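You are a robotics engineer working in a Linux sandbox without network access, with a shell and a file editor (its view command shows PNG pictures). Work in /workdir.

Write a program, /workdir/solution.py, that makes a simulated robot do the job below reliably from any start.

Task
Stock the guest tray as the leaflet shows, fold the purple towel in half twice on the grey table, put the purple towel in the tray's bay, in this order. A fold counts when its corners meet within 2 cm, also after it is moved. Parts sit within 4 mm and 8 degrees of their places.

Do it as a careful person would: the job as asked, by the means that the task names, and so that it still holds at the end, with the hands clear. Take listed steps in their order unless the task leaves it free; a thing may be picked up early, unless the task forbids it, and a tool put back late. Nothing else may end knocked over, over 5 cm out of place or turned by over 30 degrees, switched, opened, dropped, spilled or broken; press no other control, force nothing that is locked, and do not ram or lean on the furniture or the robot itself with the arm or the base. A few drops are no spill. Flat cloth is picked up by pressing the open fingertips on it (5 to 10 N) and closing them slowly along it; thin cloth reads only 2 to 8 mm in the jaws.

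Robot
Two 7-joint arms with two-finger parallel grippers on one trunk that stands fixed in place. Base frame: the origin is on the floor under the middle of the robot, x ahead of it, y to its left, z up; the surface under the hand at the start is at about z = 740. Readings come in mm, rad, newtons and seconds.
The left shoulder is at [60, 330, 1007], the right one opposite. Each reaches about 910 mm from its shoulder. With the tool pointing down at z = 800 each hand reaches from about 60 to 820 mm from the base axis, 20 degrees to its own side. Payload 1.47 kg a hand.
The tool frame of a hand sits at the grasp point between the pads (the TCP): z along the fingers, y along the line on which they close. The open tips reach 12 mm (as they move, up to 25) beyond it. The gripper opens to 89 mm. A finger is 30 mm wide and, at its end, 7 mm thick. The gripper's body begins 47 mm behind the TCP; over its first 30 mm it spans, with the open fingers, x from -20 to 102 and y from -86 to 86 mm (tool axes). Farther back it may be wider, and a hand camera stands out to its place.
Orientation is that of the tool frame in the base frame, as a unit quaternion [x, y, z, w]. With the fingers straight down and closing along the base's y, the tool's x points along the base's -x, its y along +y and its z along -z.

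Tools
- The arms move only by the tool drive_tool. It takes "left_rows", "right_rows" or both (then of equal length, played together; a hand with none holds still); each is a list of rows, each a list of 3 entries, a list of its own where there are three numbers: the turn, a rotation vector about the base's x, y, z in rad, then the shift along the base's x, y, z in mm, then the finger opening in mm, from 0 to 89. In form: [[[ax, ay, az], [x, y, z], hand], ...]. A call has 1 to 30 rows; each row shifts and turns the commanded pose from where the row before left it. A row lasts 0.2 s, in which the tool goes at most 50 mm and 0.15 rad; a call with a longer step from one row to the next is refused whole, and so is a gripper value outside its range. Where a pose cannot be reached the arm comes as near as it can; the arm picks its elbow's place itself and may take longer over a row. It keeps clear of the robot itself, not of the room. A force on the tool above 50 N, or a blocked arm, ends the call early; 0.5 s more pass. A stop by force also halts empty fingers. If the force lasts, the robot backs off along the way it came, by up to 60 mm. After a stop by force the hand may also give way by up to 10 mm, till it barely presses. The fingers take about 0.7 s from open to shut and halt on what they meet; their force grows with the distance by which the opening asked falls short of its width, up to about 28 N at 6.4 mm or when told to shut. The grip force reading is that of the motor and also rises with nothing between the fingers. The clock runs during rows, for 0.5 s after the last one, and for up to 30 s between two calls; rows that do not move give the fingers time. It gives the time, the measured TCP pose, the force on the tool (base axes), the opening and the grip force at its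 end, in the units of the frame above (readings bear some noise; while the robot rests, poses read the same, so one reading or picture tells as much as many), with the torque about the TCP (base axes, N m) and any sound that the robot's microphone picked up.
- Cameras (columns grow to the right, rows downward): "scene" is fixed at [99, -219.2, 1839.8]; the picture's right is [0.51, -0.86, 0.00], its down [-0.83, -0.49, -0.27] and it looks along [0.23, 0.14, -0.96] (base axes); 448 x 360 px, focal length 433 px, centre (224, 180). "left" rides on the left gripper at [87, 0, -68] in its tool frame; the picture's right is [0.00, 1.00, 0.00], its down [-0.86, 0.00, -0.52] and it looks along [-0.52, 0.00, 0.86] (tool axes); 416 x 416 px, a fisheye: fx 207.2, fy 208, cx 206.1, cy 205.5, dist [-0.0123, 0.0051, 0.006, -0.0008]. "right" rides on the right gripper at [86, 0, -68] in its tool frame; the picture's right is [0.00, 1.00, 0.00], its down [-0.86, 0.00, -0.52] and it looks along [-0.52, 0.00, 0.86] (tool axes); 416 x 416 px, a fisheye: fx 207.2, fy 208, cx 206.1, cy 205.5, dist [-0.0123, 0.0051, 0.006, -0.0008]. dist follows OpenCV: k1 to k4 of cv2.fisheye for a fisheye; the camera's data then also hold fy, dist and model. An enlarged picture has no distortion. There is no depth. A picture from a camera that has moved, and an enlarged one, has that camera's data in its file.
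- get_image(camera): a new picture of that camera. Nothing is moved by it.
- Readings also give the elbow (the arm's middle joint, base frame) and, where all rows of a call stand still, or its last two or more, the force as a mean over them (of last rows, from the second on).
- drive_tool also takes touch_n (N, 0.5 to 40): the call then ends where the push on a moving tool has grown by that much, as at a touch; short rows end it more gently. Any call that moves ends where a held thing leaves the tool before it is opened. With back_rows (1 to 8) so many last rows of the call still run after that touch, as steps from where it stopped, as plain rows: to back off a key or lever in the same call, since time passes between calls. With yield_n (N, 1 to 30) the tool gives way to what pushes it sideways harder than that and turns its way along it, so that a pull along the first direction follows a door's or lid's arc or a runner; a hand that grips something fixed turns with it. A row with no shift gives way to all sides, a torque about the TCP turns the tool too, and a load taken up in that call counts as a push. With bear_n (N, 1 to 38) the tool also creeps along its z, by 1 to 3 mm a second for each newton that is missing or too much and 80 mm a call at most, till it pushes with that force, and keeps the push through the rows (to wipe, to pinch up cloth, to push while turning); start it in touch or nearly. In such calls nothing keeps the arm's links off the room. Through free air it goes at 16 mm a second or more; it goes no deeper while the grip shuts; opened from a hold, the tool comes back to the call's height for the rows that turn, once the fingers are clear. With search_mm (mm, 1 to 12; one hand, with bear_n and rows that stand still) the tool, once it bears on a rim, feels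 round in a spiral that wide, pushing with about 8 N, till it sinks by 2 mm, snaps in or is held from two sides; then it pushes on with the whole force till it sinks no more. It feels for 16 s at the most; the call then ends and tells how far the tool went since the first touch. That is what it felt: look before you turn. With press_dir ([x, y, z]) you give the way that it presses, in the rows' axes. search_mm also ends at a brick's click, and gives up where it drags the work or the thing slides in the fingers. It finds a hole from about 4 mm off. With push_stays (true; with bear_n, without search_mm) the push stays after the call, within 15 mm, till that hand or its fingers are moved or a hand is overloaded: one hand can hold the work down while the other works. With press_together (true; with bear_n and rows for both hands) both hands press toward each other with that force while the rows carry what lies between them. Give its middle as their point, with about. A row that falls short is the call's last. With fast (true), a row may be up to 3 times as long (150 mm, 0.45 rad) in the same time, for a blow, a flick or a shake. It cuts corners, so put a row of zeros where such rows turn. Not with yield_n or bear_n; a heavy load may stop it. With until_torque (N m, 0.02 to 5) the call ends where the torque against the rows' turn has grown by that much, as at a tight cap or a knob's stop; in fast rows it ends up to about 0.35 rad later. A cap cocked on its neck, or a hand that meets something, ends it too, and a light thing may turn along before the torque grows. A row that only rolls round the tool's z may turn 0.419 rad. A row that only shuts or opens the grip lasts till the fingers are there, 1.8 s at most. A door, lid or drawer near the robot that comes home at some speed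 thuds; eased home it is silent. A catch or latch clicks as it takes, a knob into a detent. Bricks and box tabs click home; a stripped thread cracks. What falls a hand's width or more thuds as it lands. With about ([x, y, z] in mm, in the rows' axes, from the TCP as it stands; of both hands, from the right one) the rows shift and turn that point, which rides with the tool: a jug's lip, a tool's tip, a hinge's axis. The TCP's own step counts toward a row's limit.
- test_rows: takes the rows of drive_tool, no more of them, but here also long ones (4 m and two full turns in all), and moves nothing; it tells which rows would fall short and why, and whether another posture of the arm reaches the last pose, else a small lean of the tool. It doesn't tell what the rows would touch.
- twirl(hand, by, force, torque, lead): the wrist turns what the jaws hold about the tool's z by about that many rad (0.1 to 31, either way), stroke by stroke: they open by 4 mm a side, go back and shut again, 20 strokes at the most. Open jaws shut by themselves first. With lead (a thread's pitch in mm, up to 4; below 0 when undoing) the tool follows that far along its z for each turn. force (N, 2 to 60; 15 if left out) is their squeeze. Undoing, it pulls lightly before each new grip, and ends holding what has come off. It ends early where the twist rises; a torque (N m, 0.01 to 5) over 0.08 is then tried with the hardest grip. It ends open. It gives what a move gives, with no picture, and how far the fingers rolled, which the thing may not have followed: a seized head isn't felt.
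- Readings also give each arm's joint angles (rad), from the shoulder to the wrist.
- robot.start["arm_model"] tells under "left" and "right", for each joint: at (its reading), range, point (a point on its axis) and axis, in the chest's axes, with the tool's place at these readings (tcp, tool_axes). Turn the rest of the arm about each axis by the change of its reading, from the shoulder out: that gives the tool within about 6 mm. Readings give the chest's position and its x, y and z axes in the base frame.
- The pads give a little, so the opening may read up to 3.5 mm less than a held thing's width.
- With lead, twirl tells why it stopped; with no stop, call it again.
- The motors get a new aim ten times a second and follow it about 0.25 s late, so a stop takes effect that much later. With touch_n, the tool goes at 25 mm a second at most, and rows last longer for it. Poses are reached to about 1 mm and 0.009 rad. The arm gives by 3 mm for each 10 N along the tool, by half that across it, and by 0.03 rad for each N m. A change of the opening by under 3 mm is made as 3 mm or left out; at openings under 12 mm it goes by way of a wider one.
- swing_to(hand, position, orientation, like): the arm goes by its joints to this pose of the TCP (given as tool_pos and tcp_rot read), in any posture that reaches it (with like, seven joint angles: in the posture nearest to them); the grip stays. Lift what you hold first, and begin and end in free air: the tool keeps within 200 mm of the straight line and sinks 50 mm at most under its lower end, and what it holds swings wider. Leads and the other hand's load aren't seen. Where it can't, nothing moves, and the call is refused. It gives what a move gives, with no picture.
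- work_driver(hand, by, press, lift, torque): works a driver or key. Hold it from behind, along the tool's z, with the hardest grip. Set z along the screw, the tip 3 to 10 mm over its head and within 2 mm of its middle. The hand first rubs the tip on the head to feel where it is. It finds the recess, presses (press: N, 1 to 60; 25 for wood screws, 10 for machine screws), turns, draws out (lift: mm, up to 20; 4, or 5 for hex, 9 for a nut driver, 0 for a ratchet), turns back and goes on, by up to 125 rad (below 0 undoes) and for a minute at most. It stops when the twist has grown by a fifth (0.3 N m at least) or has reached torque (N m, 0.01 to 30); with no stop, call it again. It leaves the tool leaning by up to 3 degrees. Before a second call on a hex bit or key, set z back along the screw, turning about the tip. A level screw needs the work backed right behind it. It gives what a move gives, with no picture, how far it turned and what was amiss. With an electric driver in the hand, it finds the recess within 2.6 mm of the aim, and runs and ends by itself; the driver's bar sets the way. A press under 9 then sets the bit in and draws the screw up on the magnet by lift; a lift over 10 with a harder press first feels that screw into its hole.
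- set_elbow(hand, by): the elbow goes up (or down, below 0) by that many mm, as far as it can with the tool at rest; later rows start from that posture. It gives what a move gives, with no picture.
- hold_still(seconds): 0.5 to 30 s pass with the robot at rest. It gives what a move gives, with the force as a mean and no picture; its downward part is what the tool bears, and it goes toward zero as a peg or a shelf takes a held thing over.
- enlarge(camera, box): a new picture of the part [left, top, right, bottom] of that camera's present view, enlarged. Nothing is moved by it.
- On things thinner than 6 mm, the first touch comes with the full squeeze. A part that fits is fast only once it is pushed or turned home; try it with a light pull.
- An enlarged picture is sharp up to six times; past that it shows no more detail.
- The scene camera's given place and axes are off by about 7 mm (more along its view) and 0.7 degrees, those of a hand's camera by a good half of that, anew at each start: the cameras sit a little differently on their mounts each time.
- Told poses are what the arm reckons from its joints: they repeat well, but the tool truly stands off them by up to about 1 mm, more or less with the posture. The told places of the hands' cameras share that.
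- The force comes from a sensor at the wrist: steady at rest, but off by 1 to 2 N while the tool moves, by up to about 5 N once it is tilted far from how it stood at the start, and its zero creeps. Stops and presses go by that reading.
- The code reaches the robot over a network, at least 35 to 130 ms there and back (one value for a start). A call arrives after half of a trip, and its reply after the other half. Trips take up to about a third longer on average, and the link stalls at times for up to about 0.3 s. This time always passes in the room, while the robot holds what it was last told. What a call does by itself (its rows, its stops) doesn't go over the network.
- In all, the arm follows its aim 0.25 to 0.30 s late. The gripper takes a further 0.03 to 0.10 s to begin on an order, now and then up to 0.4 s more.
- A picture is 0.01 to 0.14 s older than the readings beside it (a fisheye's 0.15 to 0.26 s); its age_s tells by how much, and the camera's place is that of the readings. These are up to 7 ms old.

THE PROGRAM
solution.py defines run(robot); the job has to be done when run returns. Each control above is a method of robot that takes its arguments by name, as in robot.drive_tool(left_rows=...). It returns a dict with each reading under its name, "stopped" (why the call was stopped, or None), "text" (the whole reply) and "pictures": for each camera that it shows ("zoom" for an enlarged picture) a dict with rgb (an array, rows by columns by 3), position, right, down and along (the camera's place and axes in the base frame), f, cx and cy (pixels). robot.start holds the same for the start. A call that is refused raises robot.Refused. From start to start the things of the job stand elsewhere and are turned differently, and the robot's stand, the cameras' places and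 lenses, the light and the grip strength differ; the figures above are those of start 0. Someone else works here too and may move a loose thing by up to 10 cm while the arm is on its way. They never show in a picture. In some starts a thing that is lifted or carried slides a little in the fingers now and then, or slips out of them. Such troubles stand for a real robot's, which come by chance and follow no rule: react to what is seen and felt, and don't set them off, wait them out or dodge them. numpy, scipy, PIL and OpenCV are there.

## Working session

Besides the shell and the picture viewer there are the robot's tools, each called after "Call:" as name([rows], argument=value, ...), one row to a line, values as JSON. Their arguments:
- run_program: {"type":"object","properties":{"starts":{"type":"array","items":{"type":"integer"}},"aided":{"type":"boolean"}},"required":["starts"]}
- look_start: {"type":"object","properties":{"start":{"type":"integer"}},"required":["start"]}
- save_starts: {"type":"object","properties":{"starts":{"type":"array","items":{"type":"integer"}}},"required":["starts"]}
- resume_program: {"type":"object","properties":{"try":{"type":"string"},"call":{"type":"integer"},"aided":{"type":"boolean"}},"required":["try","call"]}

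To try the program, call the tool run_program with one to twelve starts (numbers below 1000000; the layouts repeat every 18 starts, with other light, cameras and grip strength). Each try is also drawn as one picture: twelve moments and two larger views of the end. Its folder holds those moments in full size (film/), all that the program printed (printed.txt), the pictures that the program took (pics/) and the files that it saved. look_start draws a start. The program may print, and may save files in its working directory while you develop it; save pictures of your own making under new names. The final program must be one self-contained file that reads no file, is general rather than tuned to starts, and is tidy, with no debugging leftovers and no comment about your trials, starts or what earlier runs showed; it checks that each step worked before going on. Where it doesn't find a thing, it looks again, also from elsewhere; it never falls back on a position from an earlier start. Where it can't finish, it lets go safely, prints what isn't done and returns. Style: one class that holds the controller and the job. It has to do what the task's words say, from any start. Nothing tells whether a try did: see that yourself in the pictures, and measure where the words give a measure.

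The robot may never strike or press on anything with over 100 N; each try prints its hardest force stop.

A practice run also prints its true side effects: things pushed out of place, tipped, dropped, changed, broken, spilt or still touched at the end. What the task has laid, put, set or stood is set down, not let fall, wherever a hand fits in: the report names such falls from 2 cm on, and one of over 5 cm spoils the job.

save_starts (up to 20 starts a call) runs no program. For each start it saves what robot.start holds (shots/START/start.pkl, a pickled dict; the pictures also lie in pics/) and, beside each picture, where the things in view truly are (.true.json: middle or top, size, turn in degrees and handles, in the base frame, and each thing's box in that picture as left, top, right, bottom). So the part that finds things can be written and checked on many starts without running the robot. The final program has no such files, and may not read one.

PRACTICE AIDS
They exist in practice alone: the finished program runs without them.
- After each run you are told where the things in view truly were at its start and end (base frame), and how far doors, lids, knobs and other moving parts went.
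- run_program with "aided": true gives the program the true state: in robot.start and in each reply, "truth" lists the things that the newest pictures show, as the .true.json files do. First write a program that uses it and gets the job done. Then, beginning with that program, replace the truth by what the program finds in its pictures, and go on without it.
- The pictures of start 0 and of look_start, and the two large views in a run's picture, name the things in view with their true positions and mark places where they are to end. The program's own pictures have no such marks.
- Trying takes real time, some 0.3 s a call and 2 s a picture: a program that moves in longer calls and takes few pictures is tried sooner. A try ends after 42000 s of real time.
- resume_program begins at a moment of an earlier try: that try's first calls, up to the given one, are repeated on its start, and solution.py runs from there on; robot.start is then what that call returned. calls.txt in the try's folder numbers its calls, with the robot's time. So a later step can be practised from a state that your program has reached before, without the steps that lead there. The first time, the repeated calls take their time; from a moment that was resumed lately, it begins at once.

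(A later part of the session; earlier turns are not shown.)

Call:
run_program(starts=[65,67,69,46,52,56,61,60,62,45,233,58], aided=true)

```text
start 65: the program ran to its end; ended at 212 s after 124 calls; force stops 0; side effects: none; picture: runs/066_start65/film.png
truly, at the start (base frame, mm): bamboo guest tray middle [435.0, -424.0, 752.0], turned 92.0 degrees; white soap dish middle [287.0, 382.0, 758.0], turned -88.0 degrees; bamboo soap rack middle [407.0, 295.0, 753.0], turned -86.0 degrees; orange guest soap middle [314.0, 279.0, 762.0], turned 4.0 degrees; blue tooth mug middle [410.0, 200.0, 790.0], turned -86.0 degrees; green guest bottle middle [235.0, 162.0, 754.0], turned -81.0 degrees; pink guest bottle middle [345.0, 157.0, 790.0], turned 177.0 degrees; yellow guest bottle middle [435.0, 383.0, 790.0], turned -37.0 degrees; purple towel middle [452.0, -45.0, 744.0], its own corners [[276.0, 75.0, 743.0], [282.0, -172.0, 743.0], [618.0, -161.0, 760.0], [618.0, 80.0, 760.0]], 100% lying open; grey table top [645.0, -70.0, 740.0], turned -90.0 degrees; tray's bay top [437.0, -478.0, 747.0], turned 92.0 degrees; toiletries board middle [361.0, 257.0, 744.0], turned -86.0 degrees; guest tray leaflet middle [710.0, -120.0, 873.0], turned -90.0 degrees
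truly, at the end (base frame, mm): bamboo guest tray middle [435.0, -424.0, 752.0], turned 92.0 degrees; white soap dish middle [287.0, 382.0, 758.0], turned -88.0 degrees; bamboo soap rack middle [407.0, 295.0, 753.0], turned -86.0 degrees; orange guest soap middle [314.0, 279.0, 762.0], turned 4.0 degrees; blue tooth mug middle [410.0, 200.0, 790.0], turned -86.0 degrees; green guest bottle middle [235.0, 162.0, 754.0], turned -81.0 degrees; pink guest bottle middle [345.0, 159.0, 790.0], turned 167.0 degrees; yellow guest bottle middle [435.0, 383.0, 790.0], turned -37.0 degrees; purple towel middle [435.0, -473.0, 762.0], its own corners [[361.0, -425.0, 750.0], [363.0, -421.0, 774.0], [359.0, -413.0, 758.0], [354.0, -415.0, 752.0]], 28% lying open; grey table top [645.0, -70.0, 740.0], turned -90.0 degrees; tray's bay top [437.0, -478.0, 747.0], turned 92.0 degrees; toiletries board middle [361.0, 257.0, 744.0], turned -86.0 degrees

start 67: the program ran to its end; ended at 206 s after 124 calls; force stops 0; side effects: none; picture: runs/066_start67/film.png
truly, at the start (base frame, mm): bamboo guest tray middle [399.0, -321.0, 752.0], turned 96.0 degrees; white soap dish middle [332.0, 475.0, 758.0], turned 3.0 degrees; bamboo soap rack middle [429.0, 415.0, 753.0], turned -178.0 degrees; orange guest soap middle [266.0, 397.0, 761.0], turned 0.0 degrees; blue tooth mug middle [406.0, 307.0, 790.0], turned -87.0 degrees; green guest bottle middle [488.0, 526.0, 754.0], turned 99.0 degrees; pink guest bottle middle [326.0, 275.0, 790.0], turned 137.0 degrees; yellow guest bottle middle [289.0, 220.0, 790.0], turned 34.0 degrees; purple towel middle [451.0, 50.0, 744.0], its own corners [[276.0, 173.0, 743.0], [279.0, -75.0, 743.0], [617.0, -68.0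, 757.0], [618.0, 173.0, 760.0]], 100% lying open; grey table top [645.0, 30.0, 740.0], turned -90.0 degrees; tray's bay top [405.0, -375.0, 747.0], turned 96.0 degrees; toiletries board middle [358.0, 364.0, 744.0], turned -87.0 degrees; guest tray leaflet middle [710.0, -20.0, 873.0], turned -90.0 degrees
truly, at the end (base frame, mm): bamboo guest tray middle [399.0, -321.0, 752.0], turned 96.0 degrees; white soap dish middle [332.0, 475.0, 758.0], turned 3.0 degrees; bamboo soap rack middle [429.0, 415.0, 753.0], turned -178.0 degrees; orange guest soap middle [266.0, 397.0, 761.0], turned 0.0 degrees; blue tooth mug middle [406.0, 307.0, 790.0], turned -87.0 degrees; green guest bottle middle [488.0, 526.0, 754.0], turned 99.0 degrees; pink guest bottle middle [326.0, 275.0, 790.0], turned 137.0 degrees; yellow guest bottle middle [289.0, 220.0, 790.0], turned 34.0 degrees; purple towel middle [405.0, -368.0, 761.0], its own corners [[483.0, -407.0, 750.0], [486.0, -420.0, 774.0], [485.0, -424.0, 756.0], [486.0, -424.0, 750.0]], 27% lying open; grey table top [645.0, 30.0, 740.0], turned -90.0 degrees; tray's bay top [405.0, -375.0, 747.0], turned 96.0 degrees; toiletries board middle [358.0, 364.0, 744.0], turned -87.0 degrees

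start 69: the program ran to its end; ended at 268 s after 157 calls; force stops 0; side effects: none; picture: runs/066_start69/film.png
truly, at the start (base frame, mm): bamboo guest tray middle [405.0, -239.0, 752.0], turned -104.0 degrees; white soap dish middle [342.0, 504.0, 758.0], turned -149.0 degrees; bamboo soap rack middle [441.0, 434.0, 753.0], turned -74.0 degrees; orange guest soap middle [316.0, 405.0, 762.0], turned -2.0 degrees; blue tooth mug middle [387.0, 331.0, 790.0], turned 90.0 degrees; green guest bottle middle [324.0, 317.0, 790.0], turned -95.0 degrees; pink guest bottle middle [283.0, 254.0, 790.0], turned 4.0 degrees; yellow guest bottle middle [379.0, 185.0, 754.0], turned 177.0 degrees; purple towel middle [446.0, 14.0, 746.0], its own corners [[268.0, 132.0, 743.0], [287.0, -113.0, 756.0], [614.0, -101.0, 753.0], [613.0, 140.0, 753.0]], 97% lying open; grey table top [645.0, 30.0, 740.0], turned -90.0 degrees; tray's bay top [418.0, -187.0, 747.0], turned -104.0 degrees; toiletries board middle [360.0, 378.0, 744.0], turned -92.0 degrees; guest tray leaflet middle [710.0, -20.0, 873.0], turned -90.0 degrees
truly, at the end (base frame, mm): bamboo guest tray middle [405.0, -239.0, 752.0], turned -104.0 degrees; bamboo soap rack middle [442.0, 449.0, 753.0], turned -72.0 degrees; orange guest soap middle [318.0, 415.0, 762.0], turned 1.0 degrees; blue tooth mug middle [391.0, 352.0, 790.0], turned 93.0 degrees; green guest bottle middle [330.0, 327.0, 790.0], turned -92.0 degrees; pink guest bottle middle [293.0, 262.0, 790.0], turned 6.0 degrees; yellow guest bottle middle [588.0, 249.0, 754.0], turned -159.0 degrees; purple towel middle [416.0, -189.0, 760.0], its own corners [[310.0, -236.0, 756.0], [342.0, -122.0, 768.0], [350.0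, -107.0, 756.0], [347.0, -107.0, 750.0]], 33% lying open; grey table top [645.0, 30.0, 740.0], turned -90.0 degrees; tray's bay top [418.0, -187.0, 747.0], turned -104.0 degrees; toiletries board middle [363.0, 390.0, 744.0], turned -89.0 degrees; guest tray leaflet middle [710.0, -20.0, 873.0], turned -90.0 degrees

start 46: the program ran to its end; ended at 207 s after 124 calls; force stops 0; side effects: none; picture: runs/066_start46/film.png
truly, at the start (base frame, mm): bamboo guest tray middle [416.0, -436.0, 752.0], turned 75.0 degrees; white soap dish middle [344.0, 412.0, 758.0], turned -80.0 degrees; bamboo soap rack middle [437.0, 260.0, 750.0], turned -82.0 degrees; orange guest soap middle [324.0, 309.0, 762.0], turned -34.0 degrees; blue tooth mug middle [384.0, 145.0, 790.0], turned -79.0 degrees; green guest bottle middle [327.0, 207.0, 790.0], turned 3.0 degrees; pink guest bottle middle [409.0, 363.0, 790.0], turned -84.0 degrees; yellow guest bottle middle [288.0, 143.0, 790.0], turned 59.0 degrees; purple towel middle [436.0, -33.0, 744.0], its own corners [[269.0, 100.0, 743.0], [257.0, -147.0, 743.0], [598.0, -162.0, 749.0], [613.0, 79.0, 756.0]], 100% lying open; grey table top [645.0, -70.0, 740.0], turned -90.0 degrees; tray's bay top [402.0, -489.0, 747.0], turned 75.0 degrees; toiletries board middle [350.0, 260.0, 744.0], turned -90.0 degrees; guest tray leaflet middle [695.0, -173.0, 873.0], turned -90.0 degrees
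truly, at the end (base frame, mm): bamboo guest tray middle [416.0, -436.0, 752.0], turned 75.0 degrees; white soap dish middle [344.0, 412.0, 758.0], turned -80.0 degrees; bamboo soap rack middle [437.0, 260.0, 750.0], turned -82.0 degrees; orange guest soap middle [324.0, 309.0, 762.0], turned -34.0 degrees; blue tooth mug middle [390.0, 145.0, 790.0], turned -78.0 degrees; green guest bottle middle [327.0, 207.0, 790.0], turned 3.0 degrees; pink guest bottle middle [409.0, 363.0, 790.0], turned -84.0 degrees; yellow guest bottle middle [288.0, 143.0, 790.0], turned 59.0 degrees; purple towel middle [396.0, -491.0, 761.0], its own corners [[342.0, -419.0, 750.0], [340.0, -417.0, 774.0], [348.0, -406.0, 757.0], [342.0, -410.0, 753.0]], 27% lying open; grey table top [645.0, -70.0, 740.0], turned -90.0 degrees; tray's bay top [402.0, -489.0, 747.0], turned 75.0 degrees; toiletries board middle [350.0, 260.0, 744.0], turned -90.0 degrees; guest tray leaflet middle [699.0, -173.0, 873.0], turned -90.0 degrees

start 52: the program ran to its end; ended at 210 s after 124 calls; force stops 0; side effects: none; picture: runs/066_start52/film.png
truly, at the start (base frame, mm): bamboo guest tray middle [412.0, -402.0, 752.0], turned 116.0 degrees; white soap dish middle [299.0, 392.0, 758.0], turned -138.0 degrees; bamboo soap rack middle [440.0, 284.0, 753.0], turned -28.0 degrees; orange guest soap middle [304.0, 282.0, 762.0], turned -100.0 degrees; blue tooth mug middle [427.0, 402.0, 790.0], turned -121.0 degrees; green guest bottle middle [289.0, 112.0, 790.0], turned -73.0 degrees; pink guest bottle middle [342.0, 199.0, 790.0], turned 121.0 degrees; yellow guest bottle middle [395.0, 113.0, 790.0], turned -45.0 degrees; purple towel middle [443.0, -35.0, 743.0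], its own corners [[274.0, 96.0, 743.0], [265.0, -152.0, 743.0], [607.0, -162.0, 743.0], [617.0, 79.0, 758.0]], 100% lying open; grey table top [645.0, -70.0, 740.0], turned -90.0 degrees; tray's bay top [436.0, -451.0, 747.0], turned 116.0 degrees; toiletries board middle [372.0, 258.0, 744.0], turned -90.0 degrees; guest tray leaflet middle [710.0, -120.0, 873.0], turned -90.0 degrees
truly, at the end (base frame, mm): bamboo guest tray middle [412.0, -402.0, 752.0], turned 116.0 degrees; white soap dish middle [299.0, 392.0, 758.0], turned -138.0 degrees; bamboo soap rack middle [440.0, 284.0, 753.0], turned -28.0 degrees; orange guest soap middle [304.0, 282.0, 762.0], turned -100.0 degrees; blue tooth mug middle [427.0, 402.0, 790.0], turned -121.0 degrees; green guest bottle middle [289.0, 112.0, 790.0], turned -73.0 degrees; pink guest bottle middle [341.0, 199.0, 790.0], turned 119.0 degrees; yellow guest bottle middle [395.0, 113.0, 790.0], turned -45.0 degrees; purple towel middle [438.0, -452.0, 762.0], its own corners [[526.0, -466.0, 750.0], [526.0, -459.0, 773.0], [532.0, -473.0, 759.0], [534.0, -472.0, 753.0]], 27% lying open; grey table top [645.0, -70.0, 740.0], turned -90.0 degrees; tray's bay top [436.0, -451.0, 747.0], turned 116.0 degrees; toiletries board middle [372.0, 258.0, 744.0], turned -90.0 degrees; guest tray leaflet middle [710.0, -120.0, 873.0], turned -90.0 degrees

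start 56: the program ran to its end; ended at 211 s after 124 calls; force stops 0; side effects: none; picture: runs/066_start56/film.png
truly, at the start (base frame, mm): bamboo guest tray middle [413.0, -373.0, 752.0], turned 180.0 degrees; white soap dish middle [303.0, 369.0, 758.0], turned 134.0 degrees; bamboo soap rack middle [401.0, 270.0, 753.0], turned -91.0 degrees; orange guest soap middle [308.0, 262.0, 762.0], turned -1.0 degrees; blue tooth mug middle [412.0, 176.0, 790.0], turned -144.0 degrees; green guest bottle middle [282.0, 205.0, 790.0], turned -107.0 degrees; pink guest bottle middle [285.0, 107.0, 790.0], turned 176.0 degrees; yellow guest bottle middle [333.0, 108.0, 790.0], turned 13.0 degrees; purple towel middle [410.0, -89.0, 743.0], its own corners [[235.0, 36.0, 743.0], [236.0, -212.0, 743.0], [579.0, -210.0, 743.0], [584.0, 31.0, 744.0]], 100% lying open; grey table top [645.0, -70.0, 740.0], turned -90.0 degrees; tray's bay top [468.0, -374.0, 747.0], turned 180.0 degrees; toiletries board middle [353.0, 236.0, 744.0], turned -91.0 degrees; guest tray leaflet middle [712.0, -99.0, 873.0], turned -90.0 degrees
truly, at the end (base frame, mm): bamboo guest tray middle [413.0, -373.0, 752.0], turned 180.0 degrees; white soap dish middle [303.0, 369.0, 758.0], turned 134.0 degrees; bamboo soap rack middle [401.0, 270.0, 753.0], turned -91.0 degrees; orange guest soap middle [308.0, 262.0, 762.0], turned -1.0 degrees; blue tooth mug middle [412.0, 176.0, 790.0], turned -144.0 degrees; green guest bottle middle [282.0, 205.0, 790.0], turned -107.0 degrees; pink guest bottle middle [285.0, 107.0, 790.0], turned 176.0 degrees; yellow guest bottle middle [325.0, 149.0, 790.0], turned 33.0 degrees; purple towel middle [470.0, -373.0, 762.0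], its own corners [[515.0, -302.0, 750.0], [522.0, -304.0, 772.0], [531.0, -296.0, 754.0], [527.0, -299.0, 750.0]], 27% lying open; grey table top [645.0, -70.0, 740.0], turned -90.0 degrees; tray's bay top [468.0, -374.0, 747.0], turned 180.0 degrees; guest tray leaflet middle [712.0, -99.0, 873.0], turned -90.0 degrees; toiletries board middle [353.0, 236.0, 744.0], turned -91.0 degrees

start 61: the program ran to its end; ended at 259 s after 148 calls; force stops 0; side effects: none; picture: runs/066_start61/film.png
truly, at the start (base frame, mm): bamboo guest tray middle [421.0, -399.0, 752.0], turned 83.0 degrees; white soap dish middle [412.0, 462.0, 757.0], turned 143.0 degrees; bamboo soap rack middle [432.0, 352.0, 753.0], turned 112.0 degrees; orange guest soap middle [315.0, 331.0, 762.0], turned 0.0 degrees; blue tooth mug middle [406.0, 247.0, 790.0], turned -90.0 degrees; green guest bottle middle [255.0, 388.0, 781.0], turned 140.0 degrees; pink guest bottle middle [334.0, 211.0, 790.0], turned 12.0 degrees; yellow guest bottle middle [399.0, 89.0, 758.0], turned -175.0 degrees; purple towel middle [406.0, 30.0, 744.0], its own corners [[262.0, 184.0, 751.0], [212.0, -58.0, 742.0], [550.0, -120.0, 743.0], [599.0, 117.0, 744.0]], 100% lying open; grey table top [645.0, -20.0, 740.0], turned -90.0 degrees; tray's bay top [414.0, -453.0, 747.0], turned 83.0 degrees; toiletries board middle [360.0, 306.0, 744.0], turned -90.0 degrees; guest tray leaflet middle [710.0, -70.0, 873.0], turned -90.0 degrees
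truly, at the end (base frame, mm): bamboo guest tray middle [421.0, -399.0, 752.0], turned 83.0 degrees; white soap dish middle [412.0, 462.0, 757.0], turned 143.0 degrees; bamboo soap rack middle [432.0, 352.0, 753.0], turned 112.0 degrees; orange guest soap middle [315.0, 331.0, 762.0], turned 0.0 degrees; blue tooth mug middle [406.0, 247.0, 790.0], turned -90.0 degrees; green guest bottle middle [255.0, 388.0, 781.0], turned 140.0 degrees; pink guest bottle middle [336.0, 240.0, 790.0], turned 11.0 degrees; purple towel middle [409.0, -457.0, 766.0], its own corners [[338.0, -400.0, 750.0], [342.0, -392.0, 774.0], [344.0, -388.0, 759.0], [340.0, -387.0, 753.0]], 25% lying open; grey table top [645.0, -20.0, 740.0], turned -90.0 degrees; tray's bay top [414.0, -453.0, 747.0], turned 83.0 degrees; toiletries board middle [360.0, 306.0, 744.0], turned -90.0 degrees

start 60: the program ran to its end; ended at 257 s after 148 calls; force stops 0; side effects: none; picture: runs/066_start60/film.png
truly, at the start (base frame, mm): bamboo guest tray middle [457.0, -470.0, 752.0], turned -85.0 degrees; white soap dish middle [419.0, 293.0, 758.0], turned -161.0 degrees; bamboo soap rack middle [309.0, 304.0, 750.0], turned -78.0 degrees; orange guest soap middle [355.0, 185.0, 762.0], turned 0.0 degrees; blue tooth mug middle [463.0, 112.0, 790.0], turned -104.0 degrees; green guest bottle middle [346.0, 83.0, 790.0], turned -167.0 degrees; pink guest bottle middle [371.0, 11.0, 790.0], turned -77.0 degrees; yellow guest bottle middle [430.0, -54.0, 758.0], turned 0.0 degrees; purple towel middle [466.0, -153.0, 743.0], its own corners [[302.0, -15.0, 743.0], [283.0, -262.0, 743.0], [625.0, -286.0, 743.0], [649.0, -46.0, 744.0]], 100% lying open; grey table top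 [695.0, -170.0, 740.0], turned -90.0 degrees; tray's bay top [453.0, -415.0, 747.0], turned -85.0 degrees; toiletries board middle [400.0, 160.0, 744.0], turned -90.0 degrees; guest tray leaflet middle [760.0, -220.0, 873.0], turned -90.0 degrees
truly, at the end (base frame, mm): bamboo guest tray middle [457.0, -470.0, 752.0], turned -85.0 degrees; white soap dish middle [419.0, 293.0, 758.0], turned -161.0 degrees; bamboo soap rack middle [309.0, 304.0, 750.0], turned -78.0 degrees; orange guest soap middle [355.0, 185.0, 762.0], turned 0.0 degrees; blue tooth mug middle [463.0, 112.0, 790.0], turned -104.0 degrees; green guest bottle middle [346.0, 83.0, 790.0], turned -167.0 degrees; pink guest bottle middle [339.0, 34.0, 763.0], turned -134.0 degrees; yellow guest bottle middle [411.0, -413.0, 765.0], turned 38.0 degrees; purple towel middle [451.0, -408.0, 767.0], its own corners [[526.0, -457.0, 750.0], [520.0, -475.0, 772.0], [522.0, -475.0, 756.0], [522.0, -474.0, 750.0]], 25% lying open; grey table top [695.0, -170.0, 740.0], turned -90.0 degrees; tray's bay top [453.0, -415.0, 747.0], turned -85.0 degrees; guest tray leaflet middle [760.0, -220.0, 873.0], turned -90.0 degrees; toiletries board middle [400.0, 160.0, 744.0], turned -90.0 degrees

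start 62: the program ran to its end; ended at 209 s after 124 calls; force stops 0; side effects: none; picture: runs/066_start62/film.png
truly, at the start (base frame, mm): bamboo guest tray middle [472.0, -346.0, 752.0], turned 112.0 degrees; white soap dish middle [387.0, 452.0, 758.0], turned -107.0 degrees; bamboo soap rack middle [448.0, 345.0, 753.0], turned -90.0 degrees; orange guest soap middle [307.0, 332.0, 760.0], turned -1.0 degrees; blue tooth mug middle [445.0, 250.0, 790.0], turned -90.0 degrees; green guest bottle middle [531.0, 173.0, 754.0], turned 92.0 degrees; pink guest bottle middle [362.0, 268.0, 790.0], turned -133.0 degrees; yellow guest bottle middle [440.0, 180.0, 790.0], turned 0.0 degrees; purple towel middle [499.0, -6.0, 744.0], its own corners [[326.0, 119.0, 743.0], [325.0, -129.0, 743.0], [665.0, -127.0, 754.0], [668.0, 114.0, 760.0]], 100% lying open; grey table top [695.0, -20.0, 740.0], turned -90.0 degrees; tray's bay top [492.0, -397.0, 747.0], turned 112.0 degrees; toiletries board middle [400.0, 310.0, 744.0], turned -90.0 degrees; guest tray leaflet middle [760.0, -70.0, 873.0], turned -90.0 degrees
truly, at the end (base frame, mm): bamboo guest tray middle [472.0, -346.0, 752.0], turned 112.0 degrees; white soap dish middle [387.0, 452.0, 758.0], turned -107.0 degrees; bamboo soap rack middle [448.0, 345.0, 753.0], turned -90.0 degrees; orange guest soap middle [307.0, 332.0, 760.0], turned -1.0 degrees; blue tooth mug middle [445.0, 250.0, 790.0], turned -90.0 degrees; green guest bottle middle [531.0, 173.0, 754.0], turned 92.0 degrees; pink guest bottle middle [362.0, 268.0, 790.0], turned -133.0 degrees; yellow guest bottle middle [440.0, 180.0, 790.0], turned 0.0 degrees; purple towel middle [490.0, -401.0, 762.0],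 its own corners [[406.0, -375.0, 750.0], [405.0, -368.0, 775.0], [402.0, -363.0, 756.0], [400.0, -367.0, 751.0]], 26% lying open; grey table top [695.0, -20.0, 740.0], turned -90.0 degrees; tray's bay top [492.0, -397.0, 747.0], turned 112.0 degrees; toiletries board middle [400.0, 310.0, 744.0], turned -90.0 degrees

start 45: the program ran to its end; ended at 277 s after 183 calls; force stops 1, the hardest at 66 N; side effects: gt towel is still touched; picture: runs/066_start45/film.png
truly, at the start (base frame, mm): bamboo guest tray middle [474.0, -427.0, 752.0], turned -167.0 degrees; white soap dish middle [362.0, 419.0, 756.0], turned -152.0 degrees; bamboo soap rack middle [448.0, 295.0, 753.0], turned -90.0 degrees; orange guest soap middle [324.0, 279.0, 762.0], turned -144.0 degrees; blue tooth mug middle [445.0, 200.0, 790.0], turned -90.0 degrees; green guest bottle middle [412.0, 34.0, 758.0], turned -178.0 degrees; pink guest bottle middle [526.0, 362.0, 754.0], turned -90.0 degrees; yellow guest bottle middle [460.0, 116.0, 795.0], turned 76.0 degrees; purple towel middle [474.0, 0.0, 744.0], its own corners [[321.0, 145.0, 753.0], [286.0, -99.0, 743.0], [625.0, -142.0, 743.0], [659.0, 97.0, 744.0]], 100% lying open; grey table top [695.0, -70.0, 740.0], turned -90.0 degrees; tray's bay top [527.0, -415.0, 747.0], turned -167.0 degrees; toiletries board middle [400.0, 260.0, 744.0], turned -90.0 degrees; guest tray leaflet middle [760.0, -120.0, 873.0], turned -90.0 degrees
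truly, at the end (base frame, mm): bamboo guest tray middle [474.0, -427.0, 752.0], turned -167.0 degrees; white soap dish middle [362.0, 419.0, 756.0], turned -152.0 degrees; bamboo soap rack middle [448.0, 295.0, 753.0], turned -90.0 degrees; orange guest soap middle [324.0, 279.0, 762.0], turned -144.0 degrees; blue tooth mug middle [445.0, 200.0, 790.0], turned -90.0 degrees; pink guest bottle middle [526.0, 362.0, 754.0], turned -90.0 degrees; purple towel middle [391.0, 58.0, 761.0], its own corners [[315.0, 107.0, 743.0], [319.0, 117.0, 770.0], [317.0, 117.0, 759.0], [325.0, 130.0, 753.0]], 25% lying open; grey table top [695.0, -70.0, 740.0], turned -90.0 degrees; tray's bay top [527.0, -415.0, 747.0], turned -167.0 degrees; toiletries board middle [400.0, 260.0, 744.0], turned -90.0 degrees; guest tray leaflet middle [760.0, -120.0, 873.0], turned -90.0 degrees
CRASH

start 233: the program ran to its end; ended at 209 s after 124 calls; force stops 0; side effects: none; picture: runs/066_start233/film.png
truly, at the start (base frame, mm): bamboo guest tray middle [460.0, -461.0, 752.0], turned 6.0 degrees; white soap dish middle [328.0, 403.0, 758.0], turned 161.0 degrees; bamboo soap rack middle [476.0, 386.0, 753.0], turned 23.0 degrees; orange guest soap middle [392.0, 319.0, 762.0], turned 168.0 degrees; blue tooth mug middle [471.0, 238.0, 790.0], turned -79.0 degrees; green guest bottle middle [473.0, 168.0, 790.0], turned -174.0 degrees; pink guest bottle middle [319.0, 116.0, 754.0], turned 102.0 degrees; yellow guest bottle middle [413.0, 167.0, 790.0], turned 47.0 degrees; purple towel middle [490.0, -85.0, 743.0], its own corners [[314.0, 37.0, 743.0], [318.0, -211.0, 743.0], [660.0, -202.0, 744.0], [661.0, 38.0, 748.0]], 100% lying open; grey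 table top [695.0, -70.0, 740.0], turned -90.0 degrees; tray's bay top [406.0, -466.0, 747.0], turned 6.0 degrees; toiletries board middle [416.0, 288.0, 744.0], turned -79.0 degrees; guest tray leaflet middle [760.0, -120.0, 873.0], turned -90.0 degrees
truly, at the end (base frame, mm): bamboo guest tray middle [460.0, -461.0, 752.0], turned 6.0 degrees; white soap dish middle [328.0, 403.0, 758.0], turned 161.0 degrees; bamboo soap rack middle [476.0, 386.0, 753.0], turned 23.0 degrees; orange guest soap middle [392.0, 319.0, 762.0], turned 168.0 degrees; blue tooth mug middle [471.0, 238.0, 790.0], turned -79.0 degrees; green guest bottle middle [473.0, 168.0, 790.0], turned -174.0 degrees; pink guest bottle middle [319.0, 116.0, 754.0], turned 102.0 degrees; yellow guest bottle middle [413.0, 167.0, 790.0], turned 47.0 degrees; purple towel middle [399.0, -462.0, 762.0], its own corners [[445.0, -388.0, 750.0], [449.0, -383.0, 772.0], [459.0, -385.0, 759.0], [453.0, -386.0, 754.0]], 26% lying open; grey table top [695.0, -70.0, 740.0], turned -90.0 degrees; tray's bay top [406.0, -466.0, 747.0], turned 6.0 degrees; toiletries board middle [416.0, 288.0, 744.0], turned -79.0 degrees; guest tray leaflet middle [760.0, -120.0, 873.0], turned -90.0 degrees

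start 58: the program ran to its end; ended at 258 s after 154 calls; force stops 0; side effects: none; picture: runs/066_start58/film.png
truly, at the start (base frame, mm): bamboo guest tray middle [454.0, -364.0, 752.0], turned -94.0 degrees; white soap dish middle [285.0, 385.0, 758.0], turned 141.0 degrees; bamboo soap rack middle [441.0, 402.0, 753.0], turned 159.0 degrees; orange guest soap middle [314.0, 290.0, 762.0], turned 82.0 degrees; blue tooth mug middle [434.0, 211.0, 790.0], turned -103.0 degrees; green guest bottle middle [271.0, 225.0, 790.0], turned 128.0 degrees; pink guest bottle middle [351.0, 210.0, 763.0], turned -14.0 degrees; yellow guest bottle middle [439.0, 99.0, 786.0], turned 3.0 degrees; purple towel middle [409.0, 6.0, 744.0], its own corners [[270.0, 164.0, 753.0], [216.0, -76.0, 743.0], [547.0, -149.0, 743.0], [596.0, 85.0, 744.0]], 99% lying open; grey table top [645.0, -70.0, 740.0], turned -90.0 degrees; tray's bay top [458.0, -309.0, 747.0], turned -94.0 degrees; guest tray leaflet middle [710.0, -120.0, 873.0], turned -90.0 degrees; toiletries board middle [353.0, 278.0, 744.0], turned -91.0 degrees
truly, at the end (base frame, mm): bamboo guest tray middle [454.0, -364.0, 752.0], turned -94.0 degrees; white soap dish middle [285.0, 393.0, 758.0], turned 142.0 degrees; bamboo soap rack middle [441.0, 412.0, 753.0], turned 160.0 degrees; orange guest soap middle [315.0, 298.0, 762.0], turned 83.0 degrees; blue tooth mug middle [437.0, 221.0, 790.0], turned -102.0 degrees; green guest bottle middle [274.0, 232.0, 790.0], turned 129.0 degrees; pink guest bottle middle [355.0, 225.0, 763.0], turned -13.0 degrees; yellow guest bottle middle [299.0, 64.0, 754.0], turned 164.0 degrees; purple towel middle [456.0, -311.0, 762.0], its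 own corners [[523.0, -354.0, 750.0], [544.0, -354.0, 772.0], [536.0, -371.0, 756.0], [529.0, -374.0, 750.0]], 28% lying open; grey table top [645.0, -70.0, 740.0], turned -90.0 degrees; tray's bay top [458.0, -309.0, 747.0], turned -94.0 degrees; guest tray leaflet middle [710.0, -120.0, 873.0], turned -90.0 degrees; toiletries board middle [355.0, 287.0, 744.0], turned -90.0 degrees
```

```bash
cd /workdir && ls && ls runs | tail -30 && python3 dev/fin.py 066; grep -h -E "TROUBLE|END" runs/066_start*/out.txt | head -40
```

```text
__pycache__
b1.py
b2.py
b3.py
build.sh
cv.sh
dev
exp1.py
last.sh
last1.sh
lg.sh
mk.py
mont.py
pics
runs
sb.py
shots
show.sh
sm.py
solution.py
src
src_v1
src_v10
src_v11
src_v12
src_v13
src_v2
src_v3
src_v4
src_v5
src_v6
src_v7
src_v8
src_v9
start0
v
vw.sh
x1.py
063_start46
063_start48
063_start49
063_start50
063_start52
064_start233
064_start54
064_start55
064_start56
064_start58
064_start59
064_start60
064_start61
064_start62
064_start65
064_start67
064_start69
065_start58
066_start233
066_start45
066_start46
066_start52
066_start56
066_start58
066_start60
066_start61
066_start62
066_start65
066_start67
066_start69
066_46   [ 3.  5. -7. 12.] [ 0.  5.  7. 16.  8.  3.] S17 [-2.  9.  3. 14. -2.  1.] S14.3 {'towel': 1}
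066_52   [ 2.  4. -4. 10.] [ 0.  4.  8. 11. 11. -3.] S14 [-4.  9. -2.  9. -3. -6.] S15.0 {'towel': 1}
066_56   [ -0.   7. -13.   9.] [-2.  6.  1. 18. 14.  4.] S19 [-3. 12. -6. 16.  2.  7.] S17.1 {'towel': 1}
066_58   [17.  6. -2. 11.] [ 0. 38. -5. 44. -6. 33.] S44 [ -8.  20. -14.  16. -21.  -1.] S24.7 {'towel': 1}
066_60   [  8.  13. -10.  21.] [ 5. 15. 11. 20. 22. 18.] S28 [ 5. 16.  5. 17.  7. 17.] S18.4 {'towel': 1}
066_61   [10.  7. -2. 14.] [ 7.  9. 10. 12. 11.  6.] S16 [ 1. 13.  5. 12.  3.  8.] S13.0 {'towel': 1}
066_62   [  3.   7. -11.  15.] [ 0.  7.  4. 13. 13.  4.] S14 [-3. 10.  1. 13.  1.  7.] S13.0 {'towel': 1}
066_65   [ 2.  6. -8. 14.] [ 0.  6.  9. 11. 13.  0.] S14 [-6. 10. -1. 12.  2.  4.] S12.0 {'towel': 1}
066_67   [ 5. 10. -9. 14.] [ 2. 10. 10. 24. 17. 17.] S26 [-1. 18.  0. 18. -2. 14.] S18.0 {'towel': 1}
066_69   [-4.  8. -3. 15.] [-10.  21. -15.  48. -17.  35.] S50 [  6. 134.   9. 135.   4. 119.] S135.3 {'towel': 1}
066_233  [  2.   7. -10.  14.] [ 0.  6.  2. 16.  6.  6.] S16 [-1.  8. -1. 14. -4.  5.] S14.0 {'towel': 1}
half [ 4.4  7.3 -7.2 13.5] [5.3 2.3 3.7 3.1]
post [ 0.2 11.5  3.8 21.2  8.4 11.2] [ 4.1  9.6  7.5 12.3 10.5 12.3]
final [-1.5 23.5 -0.1 25.1 -1.2 15.9] [ 4.  35.1  5.9 34.8  7.  33.2]
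final spread mean 26.8 sd 34.5 max 135.3  post 23.6
END t209 calls 124 pics 33 cpu 3 left bulges 443 454
  !! TROUBLE RuntimeError('stopped in row 6 (left hand): the force on the tool passed its limit at 66 N (the readings are from after the stop); the commanded pose is now the measured one')
  !! TROUBLE RuntimeError('the towel has moved')
  !! TROUBLE RuntimeError('the towel has moved')
  !! TROUBLE RuntimeError('the towel has moved')
  !! TROUBLE RuntimeError('the towel has moved')
  !! TROUBLE RuntimeError('the right arm falls short')
END t277 calls 183 pics 44 cpu 4 left bulges 464 469
END t207 calls 124 pics 33 cpu 3 left bulges 445 455
END t210 calls 124 pics 33 cpu 3 left bulges 484 451
END t211 calls 124 pics 33 cpu 3 left bulges 426 451
END t258 calls 154 pics 39 cpu 3 left bulges 512 451
END t257 calls 148 pics 37 cpu 3 left bulges 402 406
END t258 calls 148 pics 37 cpu 3 left bulges 448 487
END t208 calls 124 pics 33 cpu 3 left bulges 477 486
END t212 calls 124 pics 33 cpu 3 left bulges 423 452
END t206 calls 124 pics 33 cpu 3 left bulges 533 486
END t268 calls 157 pics 39 cpu 4 left bulges 571 487
```

```bash
cd /workdir && wc -l src/* && cat src/a_*.py src/b_*.py
```

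```text
  147 src/a_geometry.py
   68 src/b_models.py
  199 src/c_vision.py
  304 src/d_find.py
  270 src/d_plan.py
   86 src/e_cloth.py
  676 src/f_job.py
 1750 total
"""Stock the guest tray, fold the purple towel twice and lay it in the tray's bay.

Lengths are in mm and angles in rad. A pose is a 4x4 matrix. Everything is found with the hand
cameras, by fitting the outlines of simple solid models to the edges in their pictures.
"""
from contextlib import suppress
from functools import lru_cache
from itertools import permutations, product
from types import SimpleNamespace

import cv2
import numpy as np
from scipy import fft, ndimage
from scipy.spatial.transform import Rotation

TABLE = 740.0
UP = np.array([0.0, 0.0, 1.0])
HANDS = ("left", "right")


# ---------------------------------------------------------------------------------------- geometry

def unit(vector):
    vector = np.asarray(vector, float)
    return vector / (np.linalg.norm(vector, axis=-1, keepdims=True) + 1e-12)


def wrap(angle):
    return (angle + np.pi) % (2 * np.pi) - np.pi


def heading(vector):
    return np.arctan2(vector[1], vector[0])


def turn(vector):
    return Rotation.from_rotvec(vector).as_matrix()


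def turn_between(first, second):
    """The rotation vector, in base axes, that takes one pose's orientation to another's."""
    return Rotation.from_matrix(second[:3, :3] @ first[:3, :3].T).as_rotvec()


def close_to(first, second, slack):
    """Whether two poses agree within a distance, and within the turn that moves a point 80 mm off as far."""
    shift, angle = np.linalg.norm([(first - second)[:3, 3], turn_between(first, second)], axis=1)
    return shift < slack and angle < slack / 80


def arc_between(first, second):
    """The shortest rotation vector that takes one direction to another."""
    axis = np.cross(first, second)
    return unit(axis) * np.arctan2(np.linalg.norm(axis), first @ second)


def frame(position=(0, 0, 0), rotation=np.eye(3)):
    pose = np.eye(4)
    pose[:3, :3], pose[:3, 3] = rotation, position
    return pose


def shifted(pose, shift):
    return frame(pose[:3, 3] + shift, pose[:3, :3])


def inverse(pose):
    return frame(-pose[:3, 3] @ pose[:3, :3], pose[:3, :3].T)


def outward(pose, points):
    """Points given in a pose's frame, as seen from outside it."""
    return np.asarray(points) @ pose[:3, :3].T + pose[:3, 3]


def inward(pose, points):
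    return (np.asarray(points) - pose[:3, 3]) @ pose[:3, :3]


def block(x, y, z, radius=0):
    """An upright box with rounded corners, from its spans: middle, half sizes and radius."""
    spans = np.array([x, y, z], float)
    return np.r_[spans.mean(1), np.ptp(spans, axis=1) / 2, radius]


def box_corners(half):
    return np.array(list(product((-1, 1), repeat=3))) * half


def distance(blocks, points):
    """Signed distance from points to the nearest of some blocks."""
    out = np.abs(points[..., None, :] - blocks[:, :3]) - blocks[:, 3:6]
    radius = blocks[:, 6]
    x, y, z = out[..., 0] + radius, out[..., 1] + radius, out[..., 2]
    side = np.hypot(np.maximum(x, 0), np.maximum(y, 0)) + np.minimum(np.maximum(x, y), 0) - radius
    return (np.hypot(np.maximum(side, 0), np.maximum(z, 0)) + np.minimum(np.maximum(side, z), 0)).min(-1)


def rim(length, width, z, radius=0, x=0, y=0):
    """The corners of a level rectangle with rounded corners."""
    angles = np.linspace(0, np.pi / 2, 7 if radius else 1)
    points = []
    for quarter, (sx, sy) in enumerate(((1, 1), (-1, 1), (-1, -1), (1, -1))):
        for angle in angles + quarter * np.pi / 2:
            points.append([x + sx * (length / 2 - radius) + radius * np.cos(angle),
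                           y + sy * (width / 2 - radius) + radius * np.sin(angle), z])
    return np.array(points)


def circle(radius, z, x=0, y=0):
    return rim(2 * radius, 2 * radius, z, radius, x, y)


def along(corners, spacing):
    """Evenly spaced points on a closed polygon, and its direction at each."""
    steps = np.roll(corners, -1, 0) - corners
    lengths = np.linalg.norm(steps, axis=1)
    ends = np.cumsum(lengths)
    places = np.arange(spacing / 2, ends[-1], spacing)
    side = np.searchsorted(ends, places)
    directions = unit(steps[side])
    return corners[side] + directions * (places - ends[side] + lengths[side])[:, None], directions


def surface_points(blocks, spacing):
    points = []
    for solid in blocks:
        for z in np.linspace(-solid[5], solid[5], int(2 * solid[5] / spacing) + 2):
            points.append(along(rim(*2 * solid[3:5], solid[2] + z, solid[6], *solid[:2]), spacing / 2)[0])
    return np.concatenate(points)


def fingertip(opening):
    """How far the fingertips reach beyond the TCP."""
    return float(np.interp(opening, [0, 15, 28, 44, 56, 70, 89], [24.6, 25.2, 25.1, 23.7, 22, 18.8, 12.5]))


def gripper_blocks(opening):
    """The gripper, its camera and the wrist, in the tool frame."""
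    tip, gap = fingertip(opening), opening / 2
    blocks = [block((-20, 37), (-52, 52), (-150, -47), 15), block((30, 102), (-26, 26), (-112, -47)),
              block((-53, -30), (-25, 25), (-115, -75)), block((-52, 52), (-52, 52), (-290, -140), 50)]
    for side in (-1, 1):
        for wide, thick, near, far in ((15, 8, 0, 10), (15, 12, 10, 30), (16, 20, 30, 40), (19, 30, 40, 52),
                                       (19, 41, 52, 85)):
            blocks.append(block((-wide, wide), (side * gap, side * (gap + thick)), (tip - far, tip - near)))
    return np.array(blocks)


# ------------------------------------------------------------------------------------------ models

def make_shape(blocks, hulls=(), lines=(), spacing=3.0, halo=1.5, **more):
    """Blocks give the bulk, hulls the silhouette and lines the edges that show from above."""
    blocks = np.array(blocks)
    return SimpleNamespace(blocks=blocks, hulls=[np.concatenate(hull) for hull in hulls], lines=list(lines),
                           half=(np.abs(blocks[:, :3]) + blocks[:, 3:6]).max(0), spacing=spacing, halo=halo, **more)


def make_thing(name, pose):
    return SimpleNamespace(name=name, shape=SHAPES[name], pose=pose, support=0.0, seen=0, rating=0.0)


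BOTTLES = ("yellow", "pink", "green")
FLAT = ("dish", "rack", "soap")
ROUND = (*BOTTLES, "mug")
PARTS = (*FLAT, *ROUND)
GROUNDS = ("board", "towel", "tray")
# Ratings above which a thing is taken to be there, and above which there is no need to look further.
SURE, PLAIN = 0.3, 0.48
RINGS = ((87.5, 101.9), (123.1, 61.8), (51.9, 61.8))
SEATS = {"dish": (87.5, -85.7, 28), "rack": (87.5, -85.7, 26.5), "soap": (87.5, -85.7, 45), "mug": (87.5, -5.4, 48)}
BAY = (-54.5, 0, 7)
SLATS = (-30, -10, 10, 30)
# Hue, its tolerance (both in degrees) and the least saturation, in Lab colours with the table as grey.
COLOURS = {"yellow": (89, 10, 0.45), "pink": (16, 22, 0.2), "green": (136, 20, 0.25), "mug": (-90, 22, 0.1),
           "soap": (69, 8, 0.39), "board": (70, 12, 0.18), "towel": (-48, 16, 0.22), "cream": (70, 60, 0.032)}
TRAY_BLOCKS = [block((-145, 145), (-125, 125), (0, 7)), block((30, 145), (-125, 125), (0, 24.5)),
               block((-145, -139), (-125, 125), (0, 24.5)), block((-145, 30), (119, 125), (0, 24.5)),
               block((-145, 30), (-125, -119), (0, 24.5))]
DECK_LINES = [circle(26.7, 24.6, 87.5, -5.4), rim(90.5, 60.3, 25, 0, 87.5, -85.7), rim(115, 173, 25, 0, 87.5, 38.3),
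              *(circle(radius, 25.25, *ring) for ring in RINGS for radius in (20.7, 15.5))]
SHAPES = {
    "fingers": make_shape(
        [block((0, 1), (0, 1), (-99, -98))], spacing=1.5,
        hulls=[[rim(28.8, 6.5, 11.7, 0, -1.1, 49.05 * side), rim(28.8, 9, -12, 0, -1.1, 50.3 * side)]
               for side in (-1, 1)]),
    "tray": make_shape(TRAY_BLOCKS, [[rim(290, 250, 1), rim(290, 250, 24.5)]], DECK_LINES, halo=-1),
    "deck": make_shape(TRAY_BLOCKS, lines=DECK_LINES),
    "board": make_shape([block((-150, 150), (-85, 85), (0, 9))], lines=[rim(300, 170, 9)], spacing=6.0, halo=-1),
    "leaflet": make_shape([block((0.5 * z - 3, 200), (-250, 250), (z, z + 30)) for z in range(0, 270, 30)]),
    "walls": make_shape([block((-900, 900), span, (0, 900)) for span in ((15, 500), (-1950, -1470))]),
    "towel": make_shape([block((-173, 173), (-123, 123), (0, 4))], halo=-9),
    "bundle": make_shape([block((-68, 68), (-50, 50), (-50, 50))]),
    "dish": make_shape(
        [block((-42.5, 42.5), (-28, 28), (-9, -6), 8)]
        + [block((-37, 37), (25.4 * side, 28 * side), (-9, 9)) for side in (-1, 1)]
        + [block((39.9 * side, 42.5 * side), (-23, 23), (-9, 9)) for side in (-1, 1)],
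        hulls=[[rim(85, 56, 8.6, 8), rim(84, 55, -8, 8)]], lines=[rim(85, 56, 8.6, 8), rim(79.8, 50.8, 9, 6)]),
    "rack": make_shape(
        [block((x - 5, x + 5), (-22, 22), (0, 4.5)) for x in SLATS]
        + [block((-35, 35), (y - 3, y + 3), (-4.5, 0)) for y in (-15, 15)],
        lines=[rim(9.6, 43.8, 4.5, x=x) for x in SLATS]),
    "soap": make_shape(
        [block((-31, 31), (-20, 20), (-7, 7), 8), block((-25, 25), (-14, 14), (-13, 13), 3)],
        hulls=[[rim(45.5 + 17 * np.cos(a), 23.5 + 17 * np.cos(a), side * (5 + 8.25 * np.sin(a)), 0.1 + 8.5 * np.cos(a))
                for a in np.linspace(0, np.pi / 2, 5) for side in (-1, 1)]]),
    "mug": make_shape(
        [block((-28.3, 28.3), (-28.3, 28.3), (20, 41), 28.3), block((-25, 25), (-25, 25), (-41, 20), 25)],
        hulls=[[circle(28.6, 41), circle(25, -41)]], lines=[circle(28.6, 41), circle(25.5, 41)]),
    **dict.fromkeys(BOTTLES, make_shape(
        [block((-14, 14), (-14, 14), (-41, 22), 14), block((-10, 10), (-10, 10), (22, 41), 10)],
        hulls=[[circle(13, -41), circle(14, -38), circle(14, 21), circle(10.4, 26)],
               [circle(10.3, 27), circle(10.3, 40.6)]],
        lines=[circle(10.3, 40.6)], spacing=2.0)),
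}
```

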